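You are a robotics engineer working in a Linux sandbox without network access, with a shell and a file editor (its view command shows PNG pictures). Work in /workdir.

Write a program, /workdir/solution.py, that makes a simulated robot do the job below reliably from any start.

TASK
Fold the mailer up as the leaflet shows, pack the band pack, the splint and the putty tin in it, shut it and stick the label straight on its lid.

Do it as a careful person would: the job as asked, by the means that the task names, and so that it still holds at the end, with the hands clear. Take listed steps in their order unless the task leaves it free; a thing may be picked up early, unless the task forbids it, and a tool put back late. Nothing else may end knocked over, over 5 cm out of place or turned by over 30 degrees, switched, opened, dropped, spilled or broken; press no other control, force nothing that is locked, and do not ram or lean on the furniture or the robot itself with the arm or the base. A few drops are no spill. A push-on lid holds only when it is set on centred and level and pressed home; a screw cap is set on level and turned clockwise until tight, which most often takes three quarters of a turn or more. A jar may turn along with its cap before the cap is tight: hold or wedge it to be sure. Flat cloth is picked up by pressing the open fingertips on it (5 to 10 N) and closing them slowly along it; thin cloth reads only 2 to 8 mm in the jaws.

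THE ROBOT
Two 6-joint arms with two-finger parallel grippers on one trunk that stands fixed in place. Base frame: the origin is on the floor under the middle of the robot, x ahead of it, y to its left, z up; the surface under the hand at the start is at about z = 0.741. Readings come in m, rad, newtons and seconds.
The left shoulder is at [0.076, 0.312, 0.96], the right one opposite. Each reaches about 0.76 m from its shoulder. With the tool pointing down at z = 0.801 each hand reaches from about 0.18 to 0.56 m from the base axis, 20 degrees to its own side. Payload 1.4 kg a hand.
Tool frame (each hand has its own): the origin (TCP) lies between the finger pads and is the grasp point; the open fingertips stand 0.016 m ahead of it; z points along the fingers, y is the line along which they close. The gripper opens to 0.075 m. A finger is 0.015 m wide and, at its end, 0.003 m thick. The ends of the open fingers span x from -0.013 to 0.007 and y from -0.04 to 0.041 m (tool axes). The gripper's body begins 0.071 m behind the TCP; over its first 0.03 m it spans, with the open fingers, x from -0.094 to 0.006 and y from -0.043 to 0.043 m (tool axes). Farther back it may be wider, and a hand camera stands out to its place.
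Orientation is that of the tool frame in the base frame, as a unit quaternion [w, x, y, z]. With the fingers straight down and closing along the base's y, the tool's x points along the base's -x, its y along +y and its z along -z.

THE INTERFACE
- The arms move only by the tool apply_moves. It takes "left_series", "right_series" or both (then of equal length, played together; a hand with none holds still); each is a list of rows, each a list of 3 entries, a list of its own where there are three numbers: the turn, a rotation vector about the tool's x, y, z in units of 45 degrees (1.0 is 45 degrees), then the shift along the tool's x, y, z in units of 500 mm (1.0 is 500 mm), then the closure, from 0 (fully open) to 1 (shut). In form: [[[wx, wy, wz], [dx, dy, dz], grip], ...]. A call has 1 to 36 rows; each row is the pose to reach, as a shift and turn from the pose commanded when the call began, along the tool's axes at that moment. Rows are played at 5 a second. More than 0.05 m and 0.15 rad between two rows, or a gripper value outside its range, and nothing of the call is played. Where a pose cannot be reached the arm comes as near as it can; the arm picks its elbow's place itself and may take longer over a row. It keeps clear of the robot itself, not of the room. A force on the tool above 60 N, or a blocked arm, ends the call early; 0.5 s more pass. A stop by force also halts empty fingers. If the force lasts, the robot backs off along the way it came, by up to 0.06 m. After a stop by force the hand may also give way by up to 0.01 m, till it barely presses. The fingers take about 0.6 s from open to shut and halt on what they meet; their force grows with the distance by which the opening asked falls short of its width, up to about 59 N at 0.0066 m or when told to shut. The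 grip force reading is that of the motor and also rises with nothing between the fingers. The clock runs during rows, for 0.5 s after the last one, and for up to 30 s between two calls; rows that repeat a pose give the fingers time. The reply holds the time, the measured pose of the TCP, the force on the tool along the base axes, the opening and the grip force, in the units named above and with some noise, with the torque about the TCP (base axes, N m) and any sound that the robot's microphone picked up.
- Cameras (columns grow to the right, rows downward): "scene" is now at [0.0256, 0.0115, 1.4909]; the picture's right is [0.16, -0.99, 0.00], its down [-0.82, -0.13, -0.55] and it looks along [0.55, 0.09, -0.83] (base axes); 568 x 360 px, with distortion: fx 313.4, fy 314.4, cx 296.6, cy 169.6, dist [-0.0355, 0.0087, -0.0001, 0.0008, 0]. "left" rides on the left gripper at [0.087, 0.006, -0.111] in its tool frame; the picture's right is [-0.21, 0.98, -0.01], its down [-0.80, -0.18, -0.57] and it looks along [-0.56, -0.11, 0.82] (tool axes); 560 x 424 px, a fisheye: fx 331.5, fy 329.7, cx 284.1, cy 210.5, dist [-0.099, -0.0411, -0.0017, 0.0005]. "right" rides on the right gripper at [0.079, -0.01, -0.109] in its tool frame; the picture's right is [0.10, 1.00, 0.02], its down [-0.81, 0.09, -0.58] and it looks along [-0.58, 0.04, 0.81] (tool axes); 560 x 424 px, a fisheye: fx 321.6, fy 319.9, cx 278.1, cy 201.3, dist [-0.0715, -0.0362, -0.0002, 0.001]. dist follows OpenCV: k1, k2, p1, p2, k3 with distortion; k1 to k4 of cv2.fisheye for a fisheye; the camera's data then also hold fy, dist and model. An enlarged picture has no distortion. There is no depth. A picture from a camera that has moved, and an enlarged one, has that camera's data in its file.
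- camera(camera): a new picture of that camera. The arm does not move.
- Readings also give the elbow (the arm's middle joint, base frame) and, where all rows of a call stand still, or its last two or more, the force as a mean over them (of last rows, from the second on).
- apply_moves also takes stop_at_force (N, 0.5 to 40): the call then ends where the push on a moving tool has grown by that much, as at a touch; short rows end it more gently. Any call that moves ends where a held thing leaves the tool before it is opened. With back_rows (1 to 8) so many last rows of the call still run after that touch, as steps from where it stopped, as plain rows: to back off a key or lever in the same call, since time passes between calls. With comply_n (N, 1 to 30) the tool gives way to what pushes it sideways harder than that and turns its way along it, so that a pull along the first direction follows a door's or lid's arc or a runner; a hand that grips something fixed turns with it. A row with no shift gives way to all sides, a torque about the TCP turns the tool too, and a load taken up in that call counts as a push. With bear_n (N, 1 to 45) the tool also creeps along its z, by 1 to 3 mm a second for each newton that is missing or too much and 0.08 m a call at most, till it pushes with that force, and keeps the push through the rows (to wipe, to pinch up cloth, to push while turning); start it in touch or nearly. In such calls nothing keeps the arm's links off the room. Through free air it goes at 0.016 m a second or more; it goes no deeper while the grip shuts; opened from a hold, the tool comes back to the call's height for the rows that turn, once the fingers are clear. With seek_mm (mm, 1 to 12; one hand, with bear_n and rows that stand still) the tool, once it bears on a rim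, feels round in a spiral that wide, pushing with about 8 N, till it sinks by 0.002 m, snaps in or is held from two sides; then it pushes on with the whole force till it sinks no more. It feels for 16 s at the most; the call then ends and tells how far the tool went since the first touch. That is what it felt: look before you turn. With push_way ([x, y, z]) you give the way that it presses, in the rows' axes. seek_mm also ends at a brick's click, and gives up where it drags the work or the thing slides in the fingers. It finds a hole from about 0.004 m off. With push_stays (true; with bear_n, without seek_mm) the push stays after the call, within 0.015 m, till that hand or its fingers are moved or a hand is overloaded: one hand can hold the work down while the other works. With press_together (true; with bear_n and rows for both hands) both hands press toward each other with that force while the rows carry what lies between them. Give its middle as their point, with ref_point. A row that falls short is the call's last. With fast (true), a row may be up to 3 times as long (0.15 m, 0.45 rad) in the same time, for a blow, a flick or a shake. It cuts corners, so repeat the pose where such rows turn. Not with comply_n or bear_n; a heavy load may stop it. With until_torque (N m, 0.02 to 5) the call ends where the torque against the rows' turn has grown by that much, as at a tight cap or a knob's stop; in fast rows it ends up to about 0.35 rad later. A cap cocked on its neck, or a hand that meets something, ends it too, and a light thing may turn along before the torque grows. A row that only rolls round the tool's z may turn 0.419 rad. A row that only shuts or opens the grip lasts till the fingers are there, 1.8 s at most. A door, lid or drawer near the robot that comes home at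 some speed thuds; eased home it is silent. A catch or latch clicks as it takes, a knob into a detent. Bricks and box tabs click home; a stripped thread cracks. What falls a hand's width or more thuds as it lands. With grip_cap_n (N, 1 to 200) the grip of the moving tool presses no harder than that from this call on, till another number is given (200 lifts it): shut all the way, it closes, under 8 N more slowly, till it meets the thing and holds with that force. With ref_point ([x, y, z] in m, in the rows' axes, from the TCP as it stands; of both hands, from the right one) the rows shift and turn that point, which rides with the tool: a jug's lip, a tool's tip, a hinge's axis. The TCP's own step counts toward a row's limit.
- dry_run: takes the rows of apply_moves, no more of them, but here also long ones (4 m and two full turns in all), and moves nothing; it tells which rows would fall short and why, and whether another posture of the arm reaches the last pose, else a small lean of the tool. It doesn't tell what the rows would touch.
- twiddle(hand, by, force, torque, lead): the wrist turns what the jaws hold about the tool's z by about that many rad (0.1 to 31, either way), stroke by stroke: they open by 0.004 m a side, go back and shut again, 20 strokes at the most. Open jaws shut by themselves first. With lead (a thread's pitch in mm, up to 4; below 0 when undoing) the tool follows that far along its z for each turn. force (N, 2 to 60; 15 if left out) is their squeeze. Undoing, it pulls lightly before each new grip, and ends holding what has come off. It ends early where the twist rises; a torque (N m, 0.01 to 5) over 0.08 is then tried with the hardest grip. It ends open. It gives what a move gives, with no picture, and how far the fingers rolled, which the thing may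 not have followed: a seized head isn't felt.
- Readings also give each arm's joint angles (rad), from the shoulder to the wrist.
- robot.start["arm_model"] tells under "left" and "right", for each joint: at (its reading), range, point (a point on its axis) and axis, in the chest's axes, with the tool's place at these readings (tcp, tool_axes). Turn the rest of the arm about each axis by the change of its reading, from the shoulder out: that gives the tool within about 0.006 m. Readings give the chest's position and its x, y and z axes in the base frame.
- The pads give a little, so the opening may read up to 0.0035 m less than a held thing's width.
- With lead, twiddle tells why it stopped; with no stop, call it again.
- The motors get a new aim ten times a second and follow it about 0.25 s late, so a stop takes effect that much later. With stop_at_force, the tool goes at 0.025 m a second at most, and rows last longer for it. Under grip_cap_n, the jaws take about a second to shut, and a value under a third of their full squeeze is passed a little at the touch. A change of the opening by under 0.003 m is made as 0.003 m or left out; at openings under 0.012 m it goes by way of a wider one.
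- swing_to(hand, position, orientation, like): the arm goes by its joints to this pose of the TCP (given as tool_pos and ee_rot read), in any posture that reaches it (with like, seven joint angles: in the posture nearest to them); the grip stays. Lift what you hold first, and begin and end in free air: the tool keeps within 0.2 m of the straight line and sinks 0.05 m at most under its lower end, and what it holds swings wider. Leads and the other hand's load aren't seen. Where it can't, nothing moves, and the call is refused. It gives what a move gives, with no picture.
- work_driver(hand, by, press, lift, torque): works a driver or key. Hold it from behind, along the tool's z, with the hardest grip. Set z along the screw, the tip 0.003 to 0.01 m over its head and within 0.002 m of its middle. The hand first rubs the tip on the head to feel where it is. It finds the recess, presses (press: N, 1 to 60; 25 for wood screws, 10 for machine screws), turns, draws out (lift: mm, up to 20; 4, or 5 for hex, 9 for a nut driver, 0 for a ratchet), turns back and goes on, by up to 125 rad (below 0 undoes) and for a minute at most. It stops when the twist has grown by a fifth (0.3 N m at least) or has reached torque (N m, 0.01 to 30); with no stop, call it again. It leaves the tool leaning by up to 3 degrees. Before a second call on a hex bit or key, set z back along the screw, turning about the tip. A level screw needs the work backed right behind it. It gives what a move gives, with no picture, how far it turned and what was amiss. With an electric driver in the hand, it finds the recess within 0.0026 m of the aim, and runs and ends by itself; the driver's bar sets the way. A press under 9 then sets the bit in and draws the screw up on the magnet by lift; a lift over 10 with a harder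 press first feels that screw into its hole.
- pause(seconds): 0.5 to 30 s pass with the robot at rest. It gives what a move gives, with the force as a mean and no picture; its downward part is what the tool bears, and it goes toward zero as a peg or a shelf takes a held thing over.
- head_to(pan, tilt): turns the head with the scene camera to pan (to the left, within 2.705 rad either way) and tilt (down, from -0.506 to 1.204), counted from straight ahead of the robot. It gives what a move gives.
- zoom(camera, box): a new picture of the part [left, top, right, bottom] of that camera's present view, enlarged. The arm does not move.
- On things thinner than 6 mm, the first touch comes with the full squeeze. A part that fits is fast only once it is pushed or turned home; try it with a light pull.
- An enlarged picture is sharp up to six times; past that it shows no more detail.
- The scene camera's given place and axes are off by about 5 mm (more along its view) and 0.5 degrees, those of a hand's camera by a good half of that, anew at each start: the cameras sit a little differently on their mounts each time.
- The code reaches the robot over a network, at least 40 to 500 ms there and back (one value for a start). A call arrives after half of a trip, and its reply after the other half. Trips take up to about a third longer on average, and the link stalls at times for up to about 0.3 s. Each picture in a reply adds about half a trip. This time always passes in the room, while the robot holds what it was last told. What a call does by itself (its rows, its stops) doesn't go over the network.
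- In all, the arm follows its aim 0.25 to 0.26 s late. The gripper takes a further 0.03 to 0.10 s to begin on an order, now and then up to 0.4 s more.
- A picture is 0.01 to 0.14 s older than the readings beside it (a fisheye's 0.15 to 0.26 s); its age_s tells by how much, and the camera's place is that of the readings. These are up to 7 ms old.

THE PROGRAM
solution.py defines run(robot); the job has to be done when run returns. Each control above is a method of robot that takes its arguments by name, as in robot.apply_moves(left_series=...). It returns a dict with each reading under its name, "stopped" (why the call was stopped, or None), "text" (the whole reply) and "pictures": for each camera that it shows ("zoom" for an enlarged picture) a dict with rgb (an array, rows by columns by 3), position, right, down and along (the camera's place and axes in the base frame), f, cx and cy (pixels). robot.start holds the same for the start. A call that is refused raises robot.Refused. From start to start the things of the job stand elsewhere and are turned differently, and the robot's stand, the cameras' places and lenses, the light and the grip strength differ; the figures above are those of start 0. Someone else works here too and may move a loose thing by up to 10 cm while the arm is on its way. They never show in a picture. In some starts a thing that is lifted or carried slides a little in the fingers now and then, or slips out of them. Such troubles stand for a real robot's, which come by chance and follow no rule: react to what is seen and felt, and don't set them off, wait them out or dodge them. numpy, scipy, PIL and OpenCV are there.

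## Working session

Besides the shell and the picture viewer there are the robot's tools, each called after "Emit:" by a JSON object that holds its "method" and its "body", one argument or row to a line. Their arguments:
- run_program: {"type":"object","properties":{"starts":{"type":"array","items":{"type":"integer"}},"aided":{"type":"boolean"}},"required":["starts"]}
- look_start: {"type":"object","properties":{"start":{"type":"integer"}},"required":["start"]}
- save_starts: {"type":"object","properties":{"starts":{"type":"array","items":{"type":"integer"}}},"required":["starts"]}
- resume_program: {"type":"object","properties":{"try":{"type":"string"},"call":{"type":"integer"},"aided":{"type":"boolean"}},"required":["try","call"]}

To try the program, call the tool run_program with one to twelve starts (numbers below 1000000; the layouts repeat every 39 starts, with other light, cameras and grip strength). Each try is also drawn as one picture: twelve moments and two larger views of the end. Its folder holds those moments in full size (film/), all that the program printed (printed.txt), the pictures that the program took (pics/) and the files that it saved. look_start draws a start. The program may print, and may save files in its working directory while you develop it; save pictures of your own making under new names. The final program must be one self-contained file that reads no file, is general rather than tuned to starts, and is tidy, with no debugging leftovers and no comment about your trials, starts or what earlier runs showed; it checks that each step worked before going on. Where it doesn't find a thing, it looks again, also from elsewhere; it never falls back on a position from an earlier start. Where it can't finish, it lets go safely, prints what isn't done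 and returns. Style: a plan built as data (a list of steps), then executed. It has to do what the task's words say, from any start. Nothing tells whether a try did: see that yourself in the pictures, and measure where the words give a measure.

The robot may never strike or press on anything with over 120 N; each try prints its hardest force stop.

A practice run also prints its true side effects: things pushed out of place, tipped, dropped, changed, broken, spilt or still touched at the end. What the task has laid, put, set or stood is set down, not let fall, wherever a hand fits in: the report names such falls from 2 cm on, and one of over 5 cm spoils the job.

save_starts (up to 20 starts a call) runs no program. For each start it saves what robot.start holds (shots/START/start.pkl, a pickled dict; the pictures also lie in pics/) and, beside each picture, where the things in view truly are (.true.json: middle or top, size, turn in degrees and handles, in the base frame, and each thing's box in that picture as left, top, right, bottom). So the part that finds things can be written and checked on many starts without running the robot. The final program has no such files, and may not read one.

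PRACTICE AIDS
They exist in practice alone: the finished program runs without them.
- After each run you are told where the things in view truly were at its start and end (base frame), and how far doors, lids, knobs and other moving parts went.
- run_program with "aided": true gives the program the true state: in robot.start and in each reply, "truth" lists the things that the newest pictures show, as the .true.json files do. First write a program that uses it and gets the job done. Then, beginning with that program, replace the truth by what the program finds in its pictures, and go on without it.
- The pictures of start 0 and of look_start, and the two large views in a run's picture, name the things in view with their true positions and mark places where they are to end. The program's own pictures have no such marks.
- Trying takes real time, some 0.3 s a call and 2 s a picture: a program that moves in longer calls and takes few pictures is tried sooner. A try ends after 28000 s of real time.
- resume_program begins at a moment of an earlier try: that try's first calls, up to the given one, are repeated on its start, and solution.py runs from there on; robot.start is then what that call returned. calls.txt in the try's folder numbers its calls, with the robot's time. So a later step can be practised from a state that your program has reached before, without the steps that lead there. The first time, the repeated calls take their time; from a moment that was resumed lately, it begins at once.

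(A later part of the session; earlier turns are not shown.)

```bash
cd /workdir && python3 - <<'E'
from PIL import Image
im=Image.open('start0/pics/000_scene.png').crop((155,0,320,120)).resize((990,720),Image.LANCZOS);im.save('tmp/leaf.png')
E
cat src/look.py
```

```text
# ---------------------------------------------------------------- looking

HEAD_POSES = ((0.05, 1.0), (0.5, 0.9), (-0.45, 0.9))


class Eyes:
    """The head camera, with what is known of the error in its given pose."""

    def __init__(self, rig):
        self.rig, self.correction, self.head, self.whole = rig, np.eye(4), None, None

    def corrected(self, reply, camera):
        view = View(reply["pictures"][camera])
        view.pose = view.given @ self.correction
        return view

    def turn(self, head):
        if head != self.head:
            self.head = head
            self.rig.note(self.rig.robot.head_to(pan=head[0], tilt=head[1]))
            self.rig.wait()
            self.overview()

    def overview(self):
        self.whole = self.corrected(self.rig.robot.camera(camera="scene"), "scene")
        return self.whole

    def close_up(self, point, half_width, half_height):
        """An enlarged view that shows so many metres round a point."""
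        whole = self.whole
        half = np.minimum(whole.focal * (half_width, half_height) / apply(inverse(whole.pose), point)[2], whole.size / 2 - 1)
        middle = np.clip(whole.project(point), half, whole.size - half)
        box = [int(v) for v in (*(middle - half), *(middle + half))]
        return self.corrected(self.rig.robot.zoom(camera="scene", box=box), "zoom")

    def search(self, what, find):
        """Calls find() with the head turned this way and that till it gives something."""
        for head in HEAD_POSES:
            self.turn(head)
            with contextlib.suppress(Trouble):
                if (found := find()) is not None:
                    return found
        raise Trouble(f"the {what} is not to be seen")


def find_blank(bench):
    """Finds the flat blank, and by its known shape the table's height and the head camera's tilt."""
    eyes = bench.eyes

    def find():
        eyes.correction = np.eye(4)
        fit = MailerFit(eyes.overview(), bench.mailer[2, 3])
        guess = fit.unpack(fit.locate(fit.state(bench.mailer, bench.angles), range(0, 360, 10)))[0]
        view = eyes.close_up(apply(guess, HUB), 0.33, 0.26)
        x, agree = fit_outline(view, greenness(view.rgb),
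                               lambda x: apply(about(view.given[:3, 3], (-x[4], -x[5], 0)) @ level(*x[:4]), BLANK_OUTLINE),
                               np.array([*guess[:3, 3], yaw_of(guess), 0, 0]), np.array([0.02, 0.02, 0.015, 0.05, 0.01, 0.01]),
                               (14, 8, 5, 3, 2))
        return (x, view) if agree[apply(level(*x[:4]), BLANK_OUTLINE[0])[:, 0] > IN_SIGHT].mean() > 0.7 else None

    x, view = eyes.search("mailer", find)
    bench.mailer = level(*x[:4])
    eyes.correction = inverse(view.given) @ about(view.given[:3, 3], (x[4], x[5], 0)) @ view.given
    eyes.whole.pose = eyes.whole.given @ eyes.correction
    bench.table_hue = table_hue(eyes.whole, x[2])
    bench.edge = near_edge(eyes.whole, x[2], bench.table_hue, x[:3])


def find_mailer(bench):
    """Measures the mailer's place and creases."""
    eyes, height = bench.eyes, bench.mailer[2, 3]
    middle, half = ((0, 0.025, 0.09), (0.25, 0.18)) if "right side" in bench.achieved else (HUB, (0.33, 0.26))
    guesses = [bench.seen] + [bench.angles] * (bench.angles != bench.seen)

    def find():
        mailer = bench.mailer
        for turns in ((-30, -15, 0, 15, 30), range(0, 360, 15)):
            fit = MailerFit(eyes.close_up(apply(mailer, middle), *half), height, bench.locked_creases())
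            mailer, angles, cover = fit.track(mailer, guesses, turns)
            if cover > 0.86:
                return mailer, angles
            whole = MailerFit(eyes.overview(), height)
            mailer = whole.unpack(whole.locate(whole.state(mailer, bench.seen), [0]))[0]
        return (mailer, angles) if cover > 0.75 else None

    mailer, bench.seen = eyes.search("mailer", find)
    bench.shift(mailer)
    bench.angles = dict(bench.seen)


def item_near(bench, name, spot):
    """Measures a thing if it shows in a close view of a spot; else gives None."""
    height = bench.mailer[2, 3]
    for _ in range(2):
        view = bench.eyes.close_up(spot, 0.13, 0.1)
        spot = next(spot_item(view, name, height), None)
        if spot is None:
            break
        if view.inside(view.project(spot), 100):
            on_card = panel_at(apply(inverse(bench.mailer), spot)) == 0
            if item := fit_item(view, name, spot, height + CARD * on_card, bench.table_hue):
                bench.put(name, item)
            return item
    return None


def find_item(bench, name):
    eyes, height = bench.eyes, bench.mailer[2, 3]

    def spots():
        if name in bench.items:
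            yield bench.items[name].place[:3, 3]
        yield from spot_item(eyes.overview(), name, height)
        for y in (0.33, -0.33):
            yield from spot_item(eyes.close_up(np.array([0.45, y, height]), 0.37, 0.3), name, height)

    eyes.search(name, lambda: next(filter(None, (item_near(bench, name, spot) for spot in spots())), None))


def glance_at_items(bench):
    for name in loose_items(bench):
        with contextlib.suppress(Trouble):
            find_item(bench, name)


def find_label(bench):
    def find():
        guess = spot_label(bench.eyes.overview(), bench.mailer[2, 3], bench.table_hue)
        return None if guess is None else fit_label(bench.eyes.close_up(guess[:3, 3], 0.12, 0.1), guess)

    bench.label = bench.eyes.search("label", find)
    bench.things["feeder"] = box_points(bench.label @ FEEDER_FOOT, FEEDER)


def survey(bench, attempt):
    """Finds all that is on the table."""
    bench.step_back()
    find_blank(bench)
    find_label(bench)
    for name in ITEMS:
        find_item(bench, name)
    bench.eyes.turn(HEAD_POSES[0])
    bench.things["leaflet"] = standing_things(bench.eyes.whole, bench.mailer[2, 3],
                                              [*bench.things.values(), *(apply(bench.mailer, panel[3]) for panel in PANELS.values())])
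    bench.achieved.add("survey")


def viewpoints(bench, hand, count):
    """Tool poses, as unlike as can be, from which a hand's camera sees the flat blank."""
    looks = TURNS @ bench.arms[hand].mount[:3, 2]
    turns, looks = TURNS[looks[:, 2] < -0.65], looks[looks[:, 2] < -0.65]
    T = pose(turns, apply(bench.mailer, HUB / 2) + 0.12 * looks / looks[:, 2:] + bench.random.normal(0, 0.025, looks.shape) * (1, 1, 0.5))
    q, reach = solve_arm(hand, T)
    usable = (reach > 0.12) & (T[:, 2, 2] < -0.45) & (bench.room(hand).clearance(T, 0) > 0.035)
    if usable.sum() < count:
        raise Trouble(f"the {hand} hand cannot get over the blank")
    T, q = T[usable], q[usable]
    chosen = [np.argmin(np.linalg.norm(q - solve_arm(hand, PARKED[hand])[0], axis=1))]
    while len(chosen) < count:
        chosen.append(np.argmax(np.linalg.norm(q[:, None] - q[chosen], axis=2).min(1)))
    return T[chosen[:1] + sorted(chosen[1:], key=lambda k: q[k, 5])]


def camera_over_blank(view, mailer):
    """The true pose of a hand's camera that sees the flat blank, or None."""
    teal, red, outline = tealness(view.rgb), view.rgb[..., 0], apply(mailer, BLANK_OUTLINE)
    table = greenness(view.rgb) < -0.1 * red - 3
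    if table.mean() < 0.02:
        return None
    fingers = cv2.erode(((teal < 0.3) & (red < 0.5 * np.median(red[table]))).astype(np.uint8), np.ones((5, 5)))
    hidden = np.where(cv2.dilate(fingers, np.ones((11, 11))) > 0, np.float32(np.nan), np.float32(0))
    flanks, teal = outline[0] + np.multiply.outer((-7, 7), outline[1] - outline[0]), teal + hidden
    turns = np.stack(np.meshgrid(*[np.linspace(-8, 8, 9) * DEG] * 3), -1).reshape(-1, 3)
    view.pose = max(view.pose @ pose(rot(turns)), key=lambda T: np.nansum(-np.diff(sample(teal, view.project(flanks, T)), axis=0)))
    place, agreeing = fit_camera(view, greenness(view.rgb) + hidden, outline, (0.04, 0.015), (24, 16, 10, 6, 4, 3))
    return place if agreeing > 110 else None


def calibrate(bench, attempt, hand):
    """Learns how a hand's true pose differs from the read one, from its camera's views of the flat blank."""
    arm, mailer, seen = bench.arms[hand], bench.mailer, []

    def misses(x):
        q, cameras = (np.array(part) for part in zip(*seen))
        errors = Arm.USUAL + x * Arm.SPREAD
        off = inverse(cameras @ inverse(arm.camera_mount(errors))) @ arm.true_at(q, gravity_torques(hand, q), errors)
        return np.concatenate([off[:, :3, 3].ravel() / 0.0008, rotvec(off[:, :3, :3]).ravel() / 0.004, x])

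    arm.errors = Arm.USUAL
    for T in viewpoints(bench, hand, 10):
        bench.travel(hand, T, 0)
        bench.rig.wait()
        view = View(bench.rig.robot.camera(camera=hand)["pictures"][hand])
        view.pose = arm.at @ arm.camera_mount()
        if (camera := camera_over_blank(view, mailer)) is not None:
            seen.append((solve_arm(hand, arm.read)[0], camera))
            fit = least_squares(misses, np.zeros(len(Arm.USUAL)), loss="soft_l1", f_scale=2)
            arm.errors = Arm.USUAL + fit.x * Arm.SPREAD
    bench.step_back()
    find_mailer(bench)
    if len(seen) >= 7 and np.percentile(np.abs(fit.fun), 85) < 2.5 + attempt and gap(mailer, bench.mailer)[0] < 2 * MM:
        bench.achieved.add(f"{hand} hand")
```

View /workdir/tmp/leaf.png

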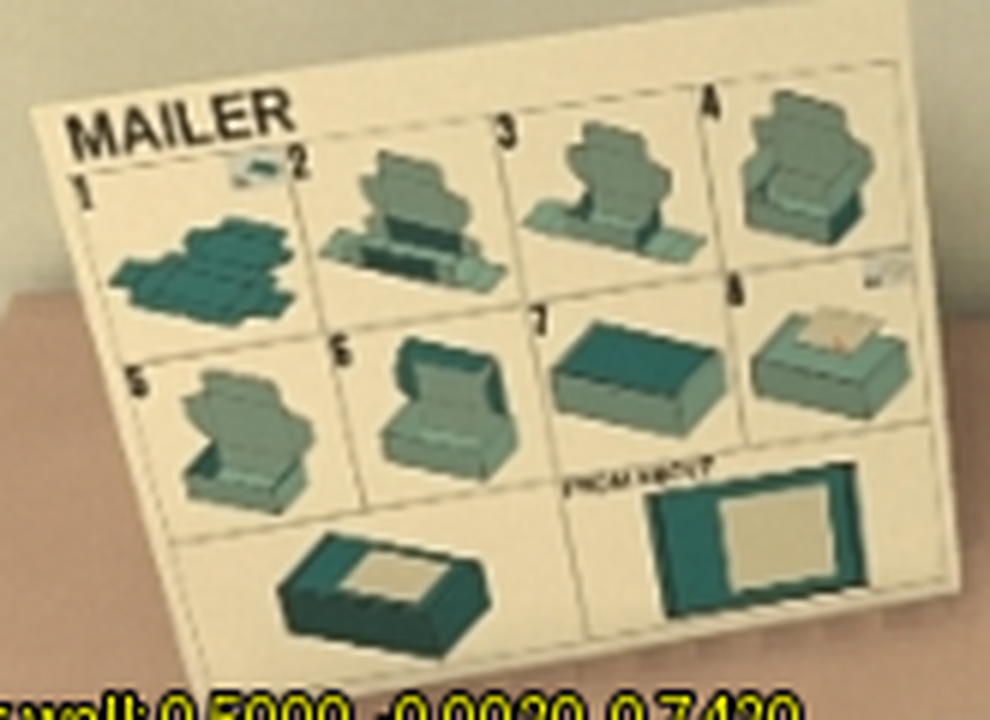

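```bash
cd /workdir && cat f.sh fs.sh && ls tools shots | tr '\n' ' ' && cat tools/fake.py 2>/dev/null | head -80; python3 - <<'E'
import json,glob
for s in range(39):
    f=glob.glob(f'shots/{s}/pics/*scene.true.json') or glob.glob(f'shots/{s}/*scene*true.json')
    if not f: continue
    d=json.load(open(f[0]));d=d if isinstance(d,list) else d.get('things',d)
    m=[t for t in d if t['name']=='mailer'][0];print(s,[round(v*1e3) for v in m['centre'][:2]],round(m['yaw']),end=' | ')
E
```

```text
# kinematic stand-in on some layouts, two at a time; logs in tmp/f<start>/log.txt
cd /workdir; cp solution.py tmp/solution_f.py; export S=solution_f; echo "$@" | tr ' ' '\n' | OMP_NUM_THREADS=1 OPENBLAS_NUM_THREADS=1 xargs -P2 -I{} sh -c 'D=/workdir/tmp/f{} timeout 500 python3 tools/fake.py {} > tmp/f{}.out 2>&1'
# summary of stand-in logs
for n in "$@"; do f=/workdir/tmp/f$n/log.txt; echo "$n: s$(grep -c SLIDE $f) d$(grep -c DRAG $f) c$(grep -c CARRY $f) $(grep END $f | cut -d' ' -f2,7) $(awk '/^STEP/{s=$4"-"$6$7} /not at/{c[s]++} END{for(k in c) printf "%s:%d ",k,c[k]}' $f) $(grep -E 'PRINT|CRASH' $f | grep -v 'Not done' | cut -c7-130 | sed 's/Could not //; s/ of its stroke//' | uniq | head -2 | tr '\n' '|')"; done
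shots: 0 1 10 11 12 13 14 15 16 17 18 19 2 20 21 22 23 24 25 26 27 28 29 3 30 31 32 33 34 35 36 37 38 39 4 5 6 7 8 9  tools: cal1.py cal2.py cal3.py cal4.py diag.py dry.py dryan.py dryan2.py dryan3.py dryan4.py ed.py edges.pkl fake.py feas.py fsn.py geo.py kin0.py lag.py lay.py layouts.py looks.py mont.py peeks.py pic.py rect0.py res.py sil.py stubs.py sum.py surv.py top.py top2.py trk.py v1.py """kinematic stand-in for the robot: catches code errors and planning failures offline"""
import sys,pickle,os,time,json,cv2,numpy as np
D=os.environ.get('D','/workdir/tmp');os.makedirs(D,exist_ok=True);os.chdir(D);sys.path[:0]=['/workdir','/workdir/tmp']
import importlib;S=importlib.import_module(os.environ.get('S','solution'))
class Fake:
    class Refused(Exception): pass
    def __init__(s,st):
        s.start=pickle.load(open(f'/workdir/shots/{st}/start.pkl','rb'));s.truth={}
        for c in ['scene','right','left']:
            for t in json.load(open(f'/workdir/shots/{st}/pics/000_{c}.true.json'))['things']: s.truth[t['name']]=t
        s.T={h:S.read_pose(s.start,h) for h in S.HANDS};s.t=0;s.g={h:0 for h in S.HANDS};s.width=0
    def reply(s,**pics):
        if pics: return dict(text="",stopped=None,pictures=pics)
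        r=dict(s.start);r.update(text='',stopped=None,time_s=s.t,pictures=pics)
        for h in S.HANDS: r[h+'_tool_pos']=s.T[h][:3,3].tolist();r[h+'_ee_rot']=S.quaternion(s.T[h]);r[h+'_opening']=max(s.width,0.075*(1-s.g[h]))
        return r
    def apply_moves(s,**k):
        for h in S.HANDS:
            if h+'_series' in k:
                A=s.T[h];rows=k[h+'_series'];assert len(rows)<=36
                for w,d,g in rows:
                    B=A@S.pose(S.rot(np.array(w)*45*S.DEG),np.array(d)*0.5);a,b=S.gap(s.T[h],B);assert a<=0.05 and b<=0.15,(a,b);s.T[h]=B;s.g[h]=g
        s.t+=len(rows)*0.2+0.5;return s.reply()
    def pause(s,seconds): s.t+=seconds;return s.reply()
    def head_to(s,**k): return s.reply()
    def swing_to(s,**k): return s.reply()
    def camera(s,camera): return s.reply(**{camera:s.start['pictures'][camera]})
    def zoom(s,camera,box):
        p=s.start['pictures'][camera];v=S.View(p);k=568/(box[2]-box[0]);H=int((box[3]-box[1])*k)
        q={n:p[n] for n in('position','right','down','along')};q.update(f=p['f']*k,cx=(p['cx']-box[0])*k,cy=(p['cy']-box[1])*k,rgb=np.zeros((H,568,3)))
        w=S.View(q);px=np.moveaxis(np.indices(w.size),0,-1).swapaxes(0,1);q['rgb']=S.sample(np.asarray(p['rgb']),v.project(w.rays(px)+w.pose[:3,3]));return s.reply(zoom=q)
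def stub(f,st):
    T=f.truth
    def find_blank(b):
        m=T['mailer'];b.mailer=S.level(*m['centre'][:2],m['foot_top_z'][0],m['yaw']*S.DEG);b.edge=EDGES[st%39];b.eyes.overview();b.table_hue=S.table_hue(b.eyes.whole,b.mailer[2,3])
    def find_item(b,n):
        t=T[n];b.items.setdefault(n,S.Item(S.level(*t['centre'][:2],t['foot_top_z'][0],t['yaw']*S.DEG),np.array(t['size'])));b.things[n]=S.box_points(b.items[n].place,t['size'])
    def find_label(b):
        t=T['label'];b.label=S.level(*t['centre'],t['yaw']*S.DEG);b.things['feeder']=S.box_points(b.label@S.FEEDER_FOOT,S.FEEDER)
    def find_mailer(b): b.seen=dict(b.angles);S.log('  SEEN',S.pstr(b.mailer),S.astr(b))
    S.find_blank,S.find_item,S.find_label,S.find_mailer=find_blank,find_item,find_label,find_mailer
    S.standing_things=lambda *a:LEAF.get(st%39,np.zeros((0,3)))
    S.camera_over_blank=lambda view,m:view.pose
    exec(open('/workdir/tools/stubs.py').read(),dict(S=S,f=f,np=np,os=os))
S.Bench.short_of=lambda b,s:np.zeros(3)
_lg=S.Bench.let_go
def lg(b,h):
    if h in b.holds: b.rig.move({h:[b.holds[h][0]]},0.2)
    _lg(b,h)
S.Bench.let_go=lg
if __name__=='__main__':
    st=int(sys.argv[1]);f=Fake(st)
    if os.environ.get('PERC'): S.TRUTH.update(f.truth)
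    else: EDGES,LEAF=pickle.load(open('/workdir/tools/edges.pkl','rb'));stub(f,st)
    S.run(f);print(open('log.txt').read())
0 [407, -7] -87 | 1 [412, -62] -66 | 2 [359, -17] -85 | 3 [408, -12] -125 | 4 [344, 91] -80 | 5 [335, 62] -84 | 6 [417, 23] -132 | 7 [344, 67] -96 | 8 [276, 7] -90 | 9 [325, 145] -80 | 10 [434, -68] -78 | 11 [410, -58] -108 | 12 [450, 119] -84 | 13 [454, 65] 35 | 14 [358, 46] -103 | 15 [323, 14] -93 | 16 [389, -86] -90 | 17 [421, -7] -99 | 18 [304, 117] -98 | 19 [377, -10] -115 | 20 [309, 80] -92 | 21 [401, 52] -112 | 22 [448, 75] -108 | 23 [266, 171] -92 | 24 [339, 73] -84 | 25 [447, 78] -120 | 26 [382, 21] -91 | 27 [420, 25] 11 | 28 [375, 31] -97 | 29 [399, -36] -109 | 30 [325, 38] -125 | 31 [479, 21] 124 | 32 [413, 141] -103 | 33 [432, 38] -68 | 34 [444, 24] -97 | 35 [382, 74] -114 | 36 [251, 193] -87 | 37 [316, -9] -89 | 38 [430, 56] -93 | 
```

```bash
cd /workdir && cat src/shut.py && grep -n "^def \|^class " src/pack.py src/core.py | cut -c1-110 && sed -n '/^def pushing/,/^$/p' src/core.py
```

```text
# ---------------------------------------------------------------- shutting the lid

SHUT = {"lid": 90, "tuck": 92, "left wing": 92, "right wing": 92, "front": 90, "back": 90}
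LID_TOP = np.array([0, 0, 65]) * MM


def flap_spot(hand, flap, radius):
    """A place of the flat blank (mm) on a flap of the lid, so far from its crease."""
    return (SIDE[hand] * 20, 244 + radius) if flap == "tuck" else (SIDE[hand] * (92.2 + radius), 186)


def flap_bending(hand, flap, angles, over, rest, press):
    """Stops that take a flap of the standing lid by its faces, bend it over and let it go where it should rest."""
    s, now = SIDE[hand], angles[flap]
    skews = np.arange(20, 71, 10)

    def stop(angle, opening=0, back=0):
        grasp = astride(flap, *flap_spot(hand, flap, 20), {**angles, flap: angle}, [angle], 270 - s * skews,
                        closure=closure_for(opening), force=(0, 0, 0 if opening else -press), speed=0.08)
        return replace(grasp, poses=grasp.poses @ pose(None, -back * MM * EZ), costs=np.tile((skews / 30 - 1.6) ** 2, 2))

    return ([stop(now, 40, 65), stop(now, 40), stop(now)] + [stop(angle) for angle in np.linspace(now, over, 6)[1:]]
            + [stop((over + rest) / 2), stop(rest), stop(rest, 40), stop(rest, 40, 5), stop(rest, 40, 65)])


def flap_nipping(hand, flap, angles):
    """Stops that roll a bent flap over with one finger and nip it flat against the lid."""
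    lid, now = folded(angles)["lid"][:3, :3], angles[flap]
    inward, out = lid[:, 2], lid @ np.cross(EZ, PANELS[flap][2])

    def stop(angle, off=0):
        then = {**angles, flap: angle}
        place = folded(then)[flap]
        point = apply(place, np.array([*flap_spot(hand, flap, 38), 0]) * MM) / MM + off * out
        opening = 38 * math.sin(max(angle, 90) * DEG) + np.interp(angle, (110, 135, 170), (16, 7, 2))
        like = both(near(2, -out, 70), near(1, inward, np.interp(angle, (90, 150), (30, 17)), True))
        push = np.interp(angle, (now, now + 40, 130, 170), (0, 1, 0.8, 0)) * (5 if flap == "tuck" else 3.2)
        return touch(point, -place[:3, 2], like, inward, angles=then, closure=closure_for(opening), speed=0.04,
                     without=(flap, "lid"), force=-push * out)

    way = [stop(now, 22)] + [stop(angle) for angle in np.linspace(now, 172 if flap == "tuck" else 158, 7)]
    return way + eased([stop(95, 30)] + [stop(angle) for angle in (95, 115, 135, 155)])


def work_flaps(bench, *strokes):
    strokes = [bench.begin(stroke) for stroke in strokes]
    for part, dwell in ((slice(2), 0.5), (slice(2, -5), 6), (slice(-5, -2), 0.5)):
        bench.play(*(stroke[part] for stroke in strokes))
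        bench.rig.wait(dwell)
    bench.play(*(stroke[-2:] for stroke in strokes))
    for stroke in strokes:
        flap = stroke.stops[-1].without[0]
        bench.angles[flap] = stroke.stops[-1].angles[flap]


def straighten_wing(bench, attempt):
    """A wing that was bent in lifting the lid is in the way of the hand that locks the side."""
    stroke = bench.plan("left", flap_bending("left", "left wing", bench.angles, -20, 8, 0))
    bench.hold([(x, 0) for x in (55, 75, 30)], stroke, press=14)
    work_flaps(bench, stroke)


def bend_wings(bench, attempt):
    """Bends both wings at once: their twists on the box then cancel."""
    work_flaps(bench, *(bench.plan(hand, flap_bending(hand, f"{hand} wing", bench.angles, 90, 48, 2)) for hand in HANDS))


def fold_tuck(bench, attempt):
    stops = flap_nipping if bench.angles["tuck"] > 28 else partial(flap_bending, over=82, rest=43, press=5)
    work_flaps(bench, bench.plan("left", stops("left", "tuck", bench.angles)))


def fold_wing(bench, attempt, hand):
    s, angles = SIDE[hand], bench.angles
    stroke = bench.plan(hand, flap_nipping(hand, f"{hand} wing", angles))
    grasps = [astride("front", -s * x, -96, angles, [angles["front"]], 90 - s * np.arange(0, 41, 10)) for x in (0, 20, 40)]
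    bench.clamp(OTHER[hand], bench.holding_pose(OTHER[hand], either(grasps), [stroke], 18), 18)
    work_flaps(bench, stroke)


def lid_lowering(hand, angles):
    """Stops that lower the lid by its fold: one finger pushes the lid, the other guides the tuck behind the front wall."""
    x, flaps = SIDE[hand] * 25, ("lid", "tuck", "front", "left wing", "right wing")

    def stop(angle, wider=0, guide=0.0, press=0.0, high=0):
        then, lean = {**angles, "lid": angle}, np.interp(angle, (0, 70, 90), (-12, 38, 15))
        place, slant = folded(then)["lid"], min(angle - lean, 34) * DEG
        opening = 26 / math.cos(slant)
        point = apply(place, np.array([x, 231 - opening * math.sin(slant), 0]) * MM) / MM
        turns, costs = leaning(-EY, lean, (0,))
        return touch(point + high * (EZ - 0.25 * place[:3, 2]), -place[:3, 2], lambda _: costs, EY, turns, angles=then,
                     closure=closure_for(opening + wider), force=place[:3, :3] @ (0, -guide, press), without=flaps, speed=0.05)

    return ([stop(angles["lid"], 12, high=40), stop(angles["lid"], 12, high=14)]
            + [stop(angle, 0, 3.5, 2 * bool(k)) for k, angle in enumerate(np.linspace(angles["lid"], 73, 7))]
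            + [stop(75, 30, 0, 3), stop(84, 30, 0, 5), stop(90, 30, 0, 10), stop(90, 30), stop(50, 30, high=40)])


def check_lid(bench):
    """A half-open lid has much the outline of a shut one, but shows edges where that would be plain."""
    bench.achieved.discard("lid")
    find_mailer(bench)
    view = bench.eyes.close_up(apply(bench.mailer, LID_TOP), 0.16, 0.1)
    top = LID_TOP + np.stack(np.meshgrid(np.arange(-82, 83), np.arange(-46, 50), [0]), -1)[:, :, 0] * MM
    shades = cv2.blur(hues(sample(view.rgb, view.project(apply(bench.mailer, top)))), (15, 5))
    steps = np.linalg.norm(shades[7:] - shades[:-7], axis=2)
    if bench.angles["lid"] > 85 and steps.mean(1).max() < 0.08:
        bench.angles.update(SHUT)
        bench.achieved.add("lid")
    else:
        bench.seen["lid"] = bench.angles["lid"] = min(bench.angles["lid"], 50)


def shut_lid(bench, attempt):
    plan_labelling(bench)  # once it is shut, the box cannot be moved
    stroke = bench.plan("left", lid_lowering("left", bench.angles))
    bench.play(bench.begin(stroke)[:-2])
    home = bench.short_of(stroke[:-2])[2] > -5 * MM
    bench.rig.wait(3 if home else 0.5)
    bench.play(stroke[-2:])
    bench.angles["lid"] = 45
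    bench.step_back()
    bench.seen, bench.angles = bench.angles, {**bench.angles, **SHUT}
    check_lid(bench)
src/pack.py:8:def turned(place, *degrees):
src/pack.py:12:def gripping(name, places, opening, high=0, **more):
src/pack.py:22:def carrying(bench, name, places, spare, high):
src/pack.py:34:def hooking(bench, name, hand):
src/pack.py:44:def seats(bench, name):
src/pack.py:61:def is_inside(bench, name):
src/pack.py:66:def loose_items(bench):
src/pack.py:70:def free_spots(bench, name, mailer, needed):
src/pack.py:88:def nearer_hands(place):
src/pack.py:92:def plan_carrying(bench, name, choices, spare, high):
src/pack.py:99:def carry(bench, name, stroke):
src/pack.py:129:def hook(bench, name):
src/pack.py:134:def set_aside(bench, name, mailer, needed=()):
src/pack.py:142:def pack(bench, attempt, name):
src/core.py:25:class Trouble(Exception):
src/core.py:32:def unit(v):
src/core.py:37:def rot(vector):
src/core.py:42:def rotvec(matrix):
src/core.py:46:def pose(turn=None, place=(0, 0, 0)):
src/core.py:53:def level(x, y, z, yaw):
src/core.py:59:def yaw_of(T):
src/core.py:63:def inverse(T):
src/core.py:68:def apply(T, points):
src/core.py:75:def axes(z, x):
src/core.py:82:def about(point, vector):
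src/core.py:88:def blend(A, B, share):
src/core.py:94:def gap(A, B):
src/core.py:100:def wrap(angle, period=2 * math.pi):
src/core.py:104:def along_outline(corners, step):
src/core.py:130:def reading_from_joints(hand, q):
src/core.py:135:def forward(hand, q):
src/core.py:149:def joint_room(q):
src/core.py:153:def solve_arm(hand, T):
src/core.py:173:def pushing(hand, T, force, at=TIP):
src/core.py:181:def gravity_torques(hand, q):
src/core.py:192:class View:
src/core.py:248:def sample(image, pixels):
src/core.py:254:def read_pose(reply, hand):
src/core.py:259:def quaternion(T):
def pushing(hand, T, force, at=TIP):
    """The pose to ask of the soft joints so that a point of the tool, stopped at T, pushes with this force."""
    q = solve_arm(hand, T)[0]
    _, points, lines = forward(hand, q)
    levers = np.cross(lines, apply(T, at)[..., None, :] - points)
    return forward(hand, q + (levers @ np.asarray(force, float)[..., None])[..., 0] / JOINT_STIFFNESS)[0]
```

```bash
cd /workdir && cp -r src old/src_before_Z && cat tools/ed.py tools/stubs.py tools/res.py exp/go.py && sed -n '66,153p' src/pack.py
```

```text
def sub(f,*pairs):
    f='/workdir/'+(f if '/' in f else 'src/'+f);s=open(f).read()
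    for a,b in zip(pairs[::2],pairs[1::2]):
        assert a in s,(f,a);s=s.replace(a,b)
    open(f,'w').write(s)
def cut(f,a,b,new):
    f='/workdir/'+(f if '/' in f else 'src/'+f);s=open(f).read();i=s.index(a);j=s.index(b,i) if b else len(s);open(f,'w').write(s[:i]+new+s[j:])
_carry=S.carry
def carry(b,n,st):
    f.width=b.items[n].size[1]
    try: _carry(b,n,st)
    finally: f.width=0
    p=b.items[n].place;b.items[n].place=S.level(*p[:2,3],b.mailer[2,3],S.yaw_of(p))
S.carry=carry
_hook=S.hook
def hook(b,n):
    _hook(b,n);p=b.items[n].place;d=S.unit((S.ARM_BASE[S.nearer_hands(p)[0]]-p[:3,3])*(1,1,0));b.items[n].place=S.level(*(p[:3,3]+.035*d),np.arctan2(d[1],d[0])+.4)
S.hook=hook
_roll=S.Bench.play
def play(b,*st,**k):
    _roll(b,*st,**k)
    if np.any(st[0].stops[-1].at==S.PALM) and len(st[0].stops)==1: b.rig.heard+='click'
S.Bench.play=play
S.state=lambda *a:0

S.hand_shot=lambda *a,**k:0
S.check_lid=lambda b:b.achieved.add('lid')
import sys,pickle,zlib,base64,glob
d=glob.glob(f'/workdir/runs/{sys.argv[1]}')[0];S=pickle.load(open(d+'/snaps.pkl','rb'));s=[s for s in S if s['call']==int(sys.argv[2])][0]
print(f"BLOB={base64.b64encode(zlib.compress(pickle.dumps(s)))!r}")
print('''def run(robot):
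    b=resumed(robot,BLOB)
    try: go(b)
    except Trouble as e: log('Trouble',e)
    except Exception: log('CRASH',traceback.format_exc()[-700:])
''')
def go(b):
    b.attempts.clear();left=execute(b,PLAN);b.recover();log('LEFT',[s.what for s in left][:1])
def loose_items(bench):
    return [name for name in ITEMS if name not in bench.achieved]


def free_spots(bench, name, mailer, needed):
    """Places in easy reach where a thing is out of the way of the work on a mailer at this pose."""
    place = bench.items[name].place
    shoulder = ARM_BASE[nearer_hands(place)[0]]
    taken = [cloud for other, cloud in bench.things.items() if other != name]
    taken += [apply(bench.mailer @ T, PANEL_POINTS[panel]) for panel, T in folded(bench.angles).items() if panel]
    room, reach = distances(*taken, *needed), np.linalg.norm((GRID - shoulder)[..., :2], axis=2)
    from_work = distances(box_points(mailer @ pose(None, HUB), (0.56, 0.4, 0.01)))
    liking = np.minimum(room, 0.11) + 0.5 * np.minimum(from_work, 0.12) - 0.3 * np.abs(reach - 0.36)
    liking -= 0.05 * np.linalg.norm((GRID - place[:3, 3])[..., :2], axis=2)
    liking[(room < 0.06) | (bench.inland(GRID) < 0.07) | (GRID[..., 0] < 0.28) | (np.abs(GRID[..., 1]) > 0.55)] = -np.inf
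    for _ in range(3):
        spot = GRID.reshape(-1, 3)[liking.argmax()]
        if np.isfinite(liking.max()):
            yield turned(inverse(bench.mailer) @ level(*spot[:2], bench.mailer[2, 3], 0), 0, -30, 30, -60, 60, 90)
        liking[np.linalg.norm(GRID - spot, axis=2) < 0.06] = -np.inf


def nearer_hands(place):
    return HANDS if place[1, 3] > 0 else HANDS[::-1]


def plan_carrying(bench, name, choices, spare, high):
    for hand in nearer_hands(bench.items[name].place):
        with contextlib.suppress(Trouble):
            return bench.plan(hand, *(carrying(bench, name, places, spare, high) for places in choices))
    return None


def carry(bench, name, stroke):
    """Plays a carrying stroke, feeling by the jaws' opening whether the thing is still between them."""
    hand, rig, arm, item = stroke.hand, bench.rig, bench.arms[stroke.hand], bench.items[name]

    def feel():
        if abs(arm.opening - item.size[1]) > 9 * MM:
            raise Trouble(f"the {name} is not between the fingers")

    held = Stroke(hand, [replace(stop, closure=1) for stop in stroke.stops], stroke.poses)
    bench.play(bench.begin(stroke)[:1])
    bench.home_in(hand, stroke.poses[1], 1.5 * MM)
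    if np.linalg.norm(bench.short_of(stroke[:2])) > 7 * MM:
        raise Trouble(f"the fingers do not get down beside the {name}")
    rig.grip(hand, 1, grip_cap_n=5)
    feel()
    bench.play(held[2:3])
    feel()
    arm.load = 0.04
    del bench.things[name]
    bench.play(bench.begin(held[3:5]))
    bench.put(name, replace(item, place=stroke.poses[5] @ inverse(stroke.poses[1]) @ item.place))
    feel()
    bench.home_in(hand, stroke.poses[4])
    stroke.poses[5:] = pose(None, apply(arm.aim, TIP) - apply(stroke.poses[4], TIP)) @ stroke.poses[5:]
    bench.play(held[5:6])
    rig.grip(hand, stroke.stops[6].closure, grip_cap_n=200)
    arm.load = 0.0
    bench.play(stroke[7:])


def hook(bench, name):
    hand = nearer_hands(bench.items[name].place)[0]
    bench.play(bench.begin(bench.plan(hand, hooking(bench, name, hand))))


def set_aside(bench, name, mailer, needed=()):
    """Lays a thing on a free spot; if it is out of the hands' reach, draws it nearer."""
    for places in free_spots(bench, name, mailer, needed):
        if stroke := plan_carrying(bench, name, [places], 28, 40):
            return carry(bench, name, stroke)
    return hook(bench, name)


def pack(bench, attempt, name):
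    if not is_inside(bench, name):
        stroke = plan_carrying(bench, name, seats(bench, name), 7, 92)
        if not stroke:
            return set_aside(bench, name, bench.mailer)
        carry(bench, name, stroke)
        bench.step_back()
        find_mailer(bench)
        find_item(bench, name)
    if is_inside(bench, name):
        bench.achieved.add(name)
    return None
```

```bash
cd /workdir && grep -n "astride\|height=\|\.hold(" src/label.py src/pack.py; python3 - <<'E'
import sys;sys.path.insert(0,'tools')
from ed import *
sub('blank.py','''    """For each panel, the motion that takes it from the flat blank to where these creases (degrees) put it."""
''','''    """For each panel, the motion that takes it from the flat blank to where these creases (degrees) put it.

    Under "lying", another panel than the floor may be named that stays flat on the table.
    """
''','''if angle else places[parent]
    return places
''','''if angle else places[parent]
    if "lying" in angles:
        return {name: inverse(places[angles["lying"]]) @ place for name, place in places.items()}
    return places
''')
cut('work.py','    def hold(self, spots','    def clamp(','''    def pinning(self, spots, stroke, press):
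        """A pose for the hand that a stroke leaves free, with its shut tips on the mailer at one of the spots."""
        hand = OTHER[stroke.hand]
        like = near(2, self.mailer[:3, :3].T @ (0.15, 0.25 * SIDE[hand], -1), 45)
        return self.holding_pose(hand, either([touch((*spot, 3), EZ, like) for spot in spots]), [stroke], press)

    def hold(self, spots, stroke, press=16):
        """Pins the mailer down for a stroke."""
        T = self.pinning(spots, stroke, press)
        self.travel(OTHER[stroke.hand], pose(None, 0.02 * EZ) @ T)
        self.bear_down(OTHER[stroke.hand], T, press)

    @contextlib.contextmanager
    def pinch(self, stroke):
        """Takes a panel between the fingers at a stroke's first stop, for as long as the rest of it is played."""
        self.clamp(stroke.hand, stroke.poses[0], 0)
        del self.holds[stroke.hand]
        yield stroke[1:]
        self.holds[stroke.hand] = stroke.poses[-1], np.zeros(3)
        self.let_go(stroke.hand)

''')
sub('work.py','BRACE = np.array([0.45, 0.45, 0])','BRACE = np.array([0.52, 0.52, 0])',
 '((np.array(bends) - np.mean(bends)) / 40)','((np.array(bends) - bends[0]) / 25)','bends: what the panel\'s own crease may be;','bends: what the panel\'s own crease may be, the best first;')
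cut('slide.py','# Inner corners','def carried_along','')
cut('slide.py','def off_notch','def outline_of','''def plan_dragging(bench, frames):
    """A stroke that takes the mailer by its handle along a way, as far as one hand can go with it."""
    handle = handle_of(bench)
    for count in sorted({min(len(frames), most) for most in (99, 9, 6, 4, 3, 2)}, reverse=True):
        for hand in nearer_hands(frames[count // 2] @ pose(None, PANELS[handle][3].mean(0))):
            with contextlib.suppress(Trouble):
                return bench.plan(hand, [by_handle(hand, handle, bench.angles, taking=True),
                                         *carried_along(bench, by_handle(hand, handle, bench.angles), frames[1:count])])
    raise Trouble(f"no hand can draw the mailer by its {handle}")


def drag(bench, frames):
    stroke = plan_dragging(bench, frames)
    with bench.pinch(stroke) as rest:
        bench.play(rest)
        bench.home_in(stroke.hand, stroke.poses[-1], 3 * MM)
        bench.shift(frames[len(rest.stops)])


''')
sub('slide.py','''def carried_along(bench, stop, frames, **more):''','def carried_along(bench, stop, frames):',', without=tuple(PANELS)[1:], **more)',', without=tuple(PANELS)[1:])',
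'force=step[:3, :3] @ stop.force, ','',
'''    ahead: float  # of the robot
''','''    ahead: float = None  # of the robot; with none, the mailer stays where it is
''',
'''        frames = way_to(bench, best_place(bench, stand, action, 1.2 + 0.1 * round_))
''','''        frames = way_to(bench, best_place(bench, stand, action, 1.2 + 0.1 * round_)) if stand.ahead else [bench.mailer]
''',
'''            (drag if bench.angles["front"] > 45 else slide)(bench, frames)''','''            drag(bench, frames)''',
'''        if stand.rehearsed and len(frames) == 1 and not bench.rehearse(action, bench.mailer, loose_items(bench)):
            in_the_way += [name for name in loose_items(bench) if not bench.rehearse(action, bench.mailer, [name])]
''','''        if stand.rehearsed and len(frames) == 1:
            in_the_way += hindering(bench, action)
''','def bring_to(','''def hindering(bench, action):
    """The fewest loose things without which an action can be planned."""
    loose = loose_items(bench)
    choices = (names for count in range(len(loose) + 1) for names in combinations(loose, count))
    return next((names for names in choices if bench.rehearse(action, bench.mailer, set(loose) - set(names))), ())


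def bring_to(''')
cut('fold.py','def prising','def crease_push','''BACK_EARS = ("left back ear", "right back ear")


def side_of(panel):
    return SIDE[panel.split()[0]]


def ear_prising(ear, push):
    """Stops that raise a flat ear: a finger lands beside its edge, pushes on it and takes it up by friction."""
    out = side_of(ear) * EX
    hinge, crease, tilts = 100 * out + 87 * EY, np.cross(out, EZ), np.tile(np.arange(-42, 43, 7), 2)
    # The pad's lowest corner has to lead: else it is a ramp that rides over the card.
    turns = (rot(np.outer(np.sign(tilts), EZ) * -9 * DEG) @ rot(-crease * 12 * DEG) @ rot(np.outer(tilts, out) * DEG)
             @ np.repeat([axes(-EZ, crease), axes(-EZ, -crease)], len(tilts) // 2, 0))

    def stop(angle, reach, push=0.0, up=0.0, height=0.0, speed=0.08):
        return touch(hinge + rot(crease * angle * DEG) @ out * reach + EZ * height, EZ, lambda _: (tilts / 40) ** 2,
                     out, turns, closure=0, force=up * EZ - push * rot(crease * 0.7 * angle * DEG) @ out,
                     without=(ear,), speed=speed, grasps=1e3 * np.arange(len(turns)))

    return ([stop(0, 65, height=18), stop(0, 65), stop(0, 65, 0, -4), stop(0, 58, 7, -4, speed=0.035),
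             stop(0, 58, push, -2, speed=0.04), stop(0, 58, push, 0, speed=0.02)]
            + [stop(angle, 58, push, min(1.5, angle / 8), speed=0.01 + angle / 2000) for angle in range(8, 41, 8)]
            + [stop(32, 59, speed=0.15), stop(25, 75)])


def by_handle(hand, handle, angles, taking=False, along=20):
    """A stop that pinches a raised ear, or the standing front wall so far from its middle (mm), or is about to."""
    if handle == "front":
        spot, bends, ways = (SIDE[hand] * along, -96), (88, 82), 90 + SIDE[hand] * np.arange(-10, 41, 10)
    else:
        spot, bends, ways = (side_of(handle) * 134, 88), (45, 57, 69), 90 + side_of(handle) * np.arange(60, 121, 10)
    if taking or handle == "front":
        bends = np.clip(bends, 42, max(42, angles[handle] + 14))
    return astride(handle, *spot, angles, bends, ways, closure=closure_for(44 * taking), speed=0.05)


def tipping(hand, handle, crease, angles):
    """Stops that take the mailer by a handle and bend a crease whose far side stays on the table."""
    lying, last = ("floor", 15) if crease == PANELS[handle][0] else (crease, 2)
    return [by_handle(hand, handle, {**angles, crease: angle, "lying": lying}, not angle, 65)
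            for angle in (0, 12, 24, 36, *np.linspace(46, last, 6))]


''')
cut('fold.py','def prise(bench','def bend_over','')
cut('fold.py','def prise_front','def raise_front','''def handle_of(bench):
    return "front" if bench.angles["front"] > 45 else max(BACK_EARS, key=bench.angles.get)


def begin_at_ear(bench, ears, stops_for):
    """Pins the back wall down and begins the best stroke that either hand can make at one of these ears."""
    found = []
    for ear, hand in product(ears, HANDS):
        beside = apply(bench.mailer, np.array([side_of(ear) * 172, 87, 0]) * MM)
        spots = [(-side_of(ear) * x, 90) for x in (40, 60, 80)]
        if bench.inland(beside) > 0.01 and distances(*bench.things.values())[cells(beside)] > 0.03:
            with contextlib.suppress(Trouble):
                stroke = bench.plan(hand, *stops_for(ear))
                bench.pinning(spots, stroke, 25)
                found.append((stroke.cost + (hand not in ear), spots, stroke))
    if not found:
        raise Trouble("no hand can get at an ear")
    _, spots, stroke = min(found, key=lambda entry: entry[0])
    bench.hold(spots, stroke, 25)
    return bench.begin(stroke)


def prise_ear(bench, attempt):
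    stroke = begin_at_ear(bench, BACK_EARS, lambda ear: [ear_prising(ear, 7 + attempt % 3)])
    bench.play(stroke[:-2])
    bench.rig.wait(2)
    bench.play(stroke[-2:])
    bench.angles[stroke.stops[0].without[0]] = 18


def raise_ear(bench, attempt):
    ear = handle_of(bench)
    way, back = ([{ear: angle} for angle in np.linspace(*part)] for part in ((bench.angles[ear], 72, 5), (66, 40, 4)))
    choices = [rearing(ear, (side_of(ear) * 157, 87), side_of(ear) * EX, way, back, lean, 57, 17) for lean in LEANS]
    bend_over(bench, begin_at_ear(bench, [ear], lambda _: choices), 3)


def crease_wall(bench, attempt, wall, spots):
    """Gives a flat wall its first bend by the mailer's handle, so that a finger can get under it."""
    handle = handle_of(bench)
    hand = OTHER[wall.split()[0]] if handle == "front" else handle.split()[0]
    stroke = bench.plan(hand, tipping(hand, handle, wall, bench.angles))
    bench.hold([(-SIDE[hand] * x, y) for x, y in spots], stroke)
    with bench.pinch(stroke) as rest:
        bench.play(rest[:-5])
        bench.rig.wait(4)
        bench.play(rest[-5:])
        bench.angles[wall] = 14


''')
cut('fold.py','def prise_wing','def lift_back','')
cut('fold.py','def prise_side','def raise_side','')
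sub('fold.py','def back_lifting(hand):','def back_lifting(hand, now):','''    entry = [touch((s * x, 192, z), EZ,''','''    low = max(1, 130 * math.sin(now * DEG) - 14)
    entry = [touch((s * x, 192, low + z), EZ,''','((162, 22, 0), (158, 1, 0), (120, 1, 0), (101, 1, 1.5))','((170, 12, 0), (160, 0, 0), (120, 0, 0), (95, 0, 0.5))',
'''    lift = [stop(6, 94)] + [stop(angle) for angle in (10, 22, 36, 50, 65, 80, 95, 110)]
    return entry + lift + eased([stop(50, 170)] + lift[4:-1])''','''    lift = [stop(angle) for angle in (*np.linspace(now, 50, 4), 65, 80, 95, 110)]
    return entry + lift + eased([stop(50, 170)] + lift[3:-1])''','back_lifting("left")','back_lifting("left", bench.angles["back"])','LEANS = (42, 30, 18, 8)\n\n\n','LEANS = (42, 30, 18, 8)\n')
cut('plan.py','FLAT = ','TRAY =','''AS_IT_LIES = Stand()
OPEN = Stand(0.395)
BY_THE_WING = Stand(0.39, ((-165, 192, 50), (-225, 185, 55), (-270, 175, 50)), ((-70, 240, 120), (70, 240, 120)))
BY_THE_SIDE = {hand: Stand(0.41, ((SIDE[hand] * 250, 0, 50),)) for hand in HANDS}
''')
cut('plan.py','    Step("prise up the front wall"','    Step("lift the lid"','''    Step("prise up an ear", prise_ear, handle_height, 10, 8, AS_IT_LIES),
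    Step("raise the ear as a handle", raise_ear, handle_height, 30, 24, AS_IT_LIES),
    Step("crease the front wall", partial(crease_wall, wall="front", spots=((50, -98), (75, -98), (25, -98))), crease("front"), 10, 8, OPEN),
    Step("crease the back wall", partial(crease_wall, wall="back", spots=((20, 10), (50, 10), (80, 0))), crease("back"), 8, 5, OPEN),
    Step("lift the front wall", partial(raise_front, over=137), crease("front"), 58, 46, OPEN),
''')
sub('plan.py','''        Step(f"prise up the {hand} side", partial(prise_side, hand=hand), crease(*side_panels(hand)[:3]), 10, 8, BY_THE_SIDE[hand]),
''','''        Step(f"crease the {hand} side", partial(crease_wall, wall=f"{hand} outer", spots=((152, -30), (156, -48), (156, -10))),
             crease(f"{hand} outer"), 8, 5, TRAY),
''','def achieved(','''def handle_height(bench):
    return bench.angles[handle_of(bench)]


def achieved(''')
sub('core.py','from functools import','from itertools import combinations, product\nfrom functools import')
sub('exp/dev.py',"for _n in ('slide','drag'):","for _n in ('drag',):","'slide|carrying|rehearse'","'dragging|at_ear|carrying|rehearse'")
E
head -24 src/core.py; sh b.sh && sh f.sh 0 13 && sh fs.sh 0 13; cut -c1-150 tmp/f0/log.txt | grep -v "^   \[" | head -50
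```

```text
src/label.py:60:    bench.hold([(-74, y) for y in (-20, 0)], laying, pressing, press=6, height=66)
import contextlib
import copy
import math
import re
from collections import Counter
from dataclasses import dataclass, field, replace
from itertools import combinations, product
from functools import partial
from typing import Callable

import cv2
import numpy as np
from scipy.ndimage import binary_fill_holes, minimum_filter1d
from scipy.optimize import least_squares
from scipy.sparse.csgraph import dijkstra
from scipy.spatial.transform import Rotation

MM = 0.001
DEG = math.pi / 180
EX, EY, EZ = np.eye(3)
HANDS = ("left", "right")
OTHER = {"left": "right", "right": "left"}
SIDE = {"left": -1, "right": 1}

0: s0 d0 c0 [106s 3  |Done.|
13: s0 d1 c1 [172s 13 crease-frontwall:1  crease the front wall: no hand can draw the mailer by its left back ear @bring_to>drag>plan_dragging.|
STEP [0s #0] find the things (0) cpu 1
STEP [4s #6] gauge the left hand (0) cpu 1
  SEEN [407 -7 741] -87 
STEP [44s #27] gauge the right hand (0) cpu 1
  SEEN [407 -7 741] -87 
STEP [85s #48] prise up an ear (0) cpu 1
CRASH 
  File "/workdir/tmp/solution_f.py", line 1137, in play 
  reply = self.note(self.robot.apply_moves(**series, **options)) 
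  File "/workdir/tools/fake.py", line 22, in apply_moves 
  B=A@S.pose(S.rot(np.array(w)*45*S.DEG),np.array(d)*0.5);a,b=S.gap(s.T[h],B);assert a<=0.05 and b<=0.15,(a,b);s.T[h]=B;s.g[h]=g 
  AssertionError: (np.float64(0.051381155129712815), np.float64(0.13418209941204967))
END [106s #55] real 3 cpu 3
PRINT Done.
```

```bash
cd /workdir && python3 - <<'E'
import sys;sys.path.insert(0,'tools')
from ed import *
sub('core.py','from itertools import combinations, product\nfrom functools import partial\n','from functools import partial\nfrom itertools import combinations, product\n')
sub('motion.py','''        self.told, self.sent = read, forward(self.hand, q + JOINT_LAG * self.trend)[0]
''','''        led = forward(self.hand, q + JOINT_LAG * self.trend)[0]
        self.told, self.sent = read, blend(self.sent, led, 1 / max(1, *np.divide(gap(self.sent, led), (0.049, 0.147))))
''')
sub('work.py','def pinning(self, spots, stroke, press):','def pinning(self, spots, *strokes, press=16, height=3):','the hand that a stroke leaves free','the hand that these strokes leave free','hand = OTHER[stroke.hand]\n        like','hand = OTHER[strokes[0].hand]\n        like','touch((*spot, 3), EZ, like) for spot in spots]), [stroke], press)','touch((*spot, height), EZ, like) for spot in spots]), strokes, press)',
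'''    def hold(self, spots, stroke, press=16):
        """Pins the mailer down for a stroke."""
        T = self.pinning(spots, stroke, press)
        self.travel(OTHER[stroke.hand], pose(None, 0.02 * EZ) @ T)
        self.bear_down(OTHER[stroke.hand], T, press)
''','''    def hold(self, spots, *strokes, press=16, height=3):
        """Pins the mailer down for these strokes."""
        hand, T = OTHER[strokes[0].hand], self.pinning(spots, *strokes, press=press, height=height)
        self.travel(hand, pose(None, 0.02 * EZ) @ T)
        self.bear_down(hand, T, press)
''')
sub('fold.py','spots, stroke, 25)','spots, stroke, press=25)')
E
sed -n '/^def blend/,/^$/p' src/core.py; sh b.sh && sh f.sh 0 12 && sh fs.sh 0 12; cut -c1-150 tmp/f0/log.txt | grep -v "^   \[" | sed -n '6,30p';  cut -c1-150 tmp/f13/log.txt | grep -v "^   \[" | sed -n '6,24p'
```

```text
def blend(A, B, share):
    share = np.asarray(share, float)[..., None]
    turn = rotvec(A[:3, :3].T @ B[:3, :3])
    return pose(A[:3, :3] @ rot(turn * share), A[:3, 3] + (B[:3, 3] - A[:3, 3]) * share)

0: s0 d0 c4 [1064s 72  Done.|
12: s0 d3 c3 [1080s 68 fold-tuckflap:3 shut-lid(0):1  Done.|
STEP [85s #48] prise up an ear (0) cpu 1
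  SEEN [407 -7 741] -87  Lbe=18
STEP [113s #58] raise the ear as a handle (0) cpu 3
  SEEN [407 -7 741] -87  Lbe=40
STEP [140s #68] crease the front wall (0) cpu 5
  SEEN [407 -7 741] -87  F=14 Lbe=40
STEP [177s #86] crease the back wall (0) cpu 7
  SEEN [407 -7 741] -87  F=14 B=14 Lbe=40
STEP [213s #103] lift the front wall (0) cpu 9
  SEEN [407 -7 741] -87  F=80 B=14 Lbe=40
STEP [248s #113] lift the lid (0) cpu 12
  HOOK band pack [591 289 741] 86 to [591 289 741] 86
  SEEN [407 -7 741] -87  F=80 B=14 Lbe=40
  CARRY band pack [556 290 741] -158 to [388 448 741] -180
  SEEN [407 -7 741] -87  F=80 B=14 Lbe=40
  SEEN [407 -7 741] -87  F=80 B=50 lid=8 Lbe=40
STEP [318s #140] stand the back wall up (0) cpu 20
  SEEN [407 -7 741] -87  F=80 B=92 Lbe=40
STEP [355s #150] stand the front wall up (0) cpu 26
  SEEN [407 -7 741] -87  F=95 B=92 Lbe=40
STEP [390s #160] turn in the left back ear (0) cpu 29
  SEEN [407 -7 741] -87  F=95 B=92 Lbe=75
STEP [422s #170] turn in the left front ear (0) cpu 33
  SEEN [407 -7 741] -87  F=95 B=92 Lfe=75 Lbe=75
STEP [454s #180] turn in the right back ear (0) cpu 37
STEP [80s #48] prise up an ear (0) cpu 1
  SEEN [454 65 743] 35  Lbe=18
STEP [110s #58] raise the ear as a handle (0) cpu 3
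  SEEN [454 65 743] 35  Lbe=40
STEP [138s #68] crease the front wall (0) cpu 6
  CARRY splint [228 353 743] -179 to [360 500 743] -180
  SEEN [454 65 743] 35  Lbe=40
  DRAG 13 to [382 100 743] -90, got to [378 46 743] 4
  SEEN [378 46 743] 4  Lbe=40
PRINT Could not crease the front wall: no hand can draw the mailer by its left back ear @bring_to>drag>plan_dragging.
  SEEN [378 46 743] 4  Lbe=40
STEP [172s #91] crease the front wall (1) cpu 9
PRINT Could not crease the front wall: no hand can draw the mailer by its left back ear @bring_to>drag>plan_dragging.
  SEEN [378 46 743] 4  Lbe=40
STEP [172s #91] crease the front wall (2) cpu 10
PRINT Could not crease the front wall: no hand can draw the mailer by its left back ear @bring_to>drag>plan_dragging.
  SEEN [378 46 743] 4  Lbe=40
STEP [172s #91] crease the front wall (3) cpu 11
PRINT Could not crease the front wall: no hand can draw the mailer by its left back ear @bring_to>drag>plan_dragging.
```

```bash
cd /workdir && cat > exp/z1.py <<'E'
def go(b):
    b.attempts.clear();n=[s.what for s in PLAN].index('lock the left side');left=execute(b,PLAN[:n]);b.recover();log('LEFT',[s.what for s in left][:1])
E
sh r.sh 120_start51 79 z1
```

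```text
(no output)
```

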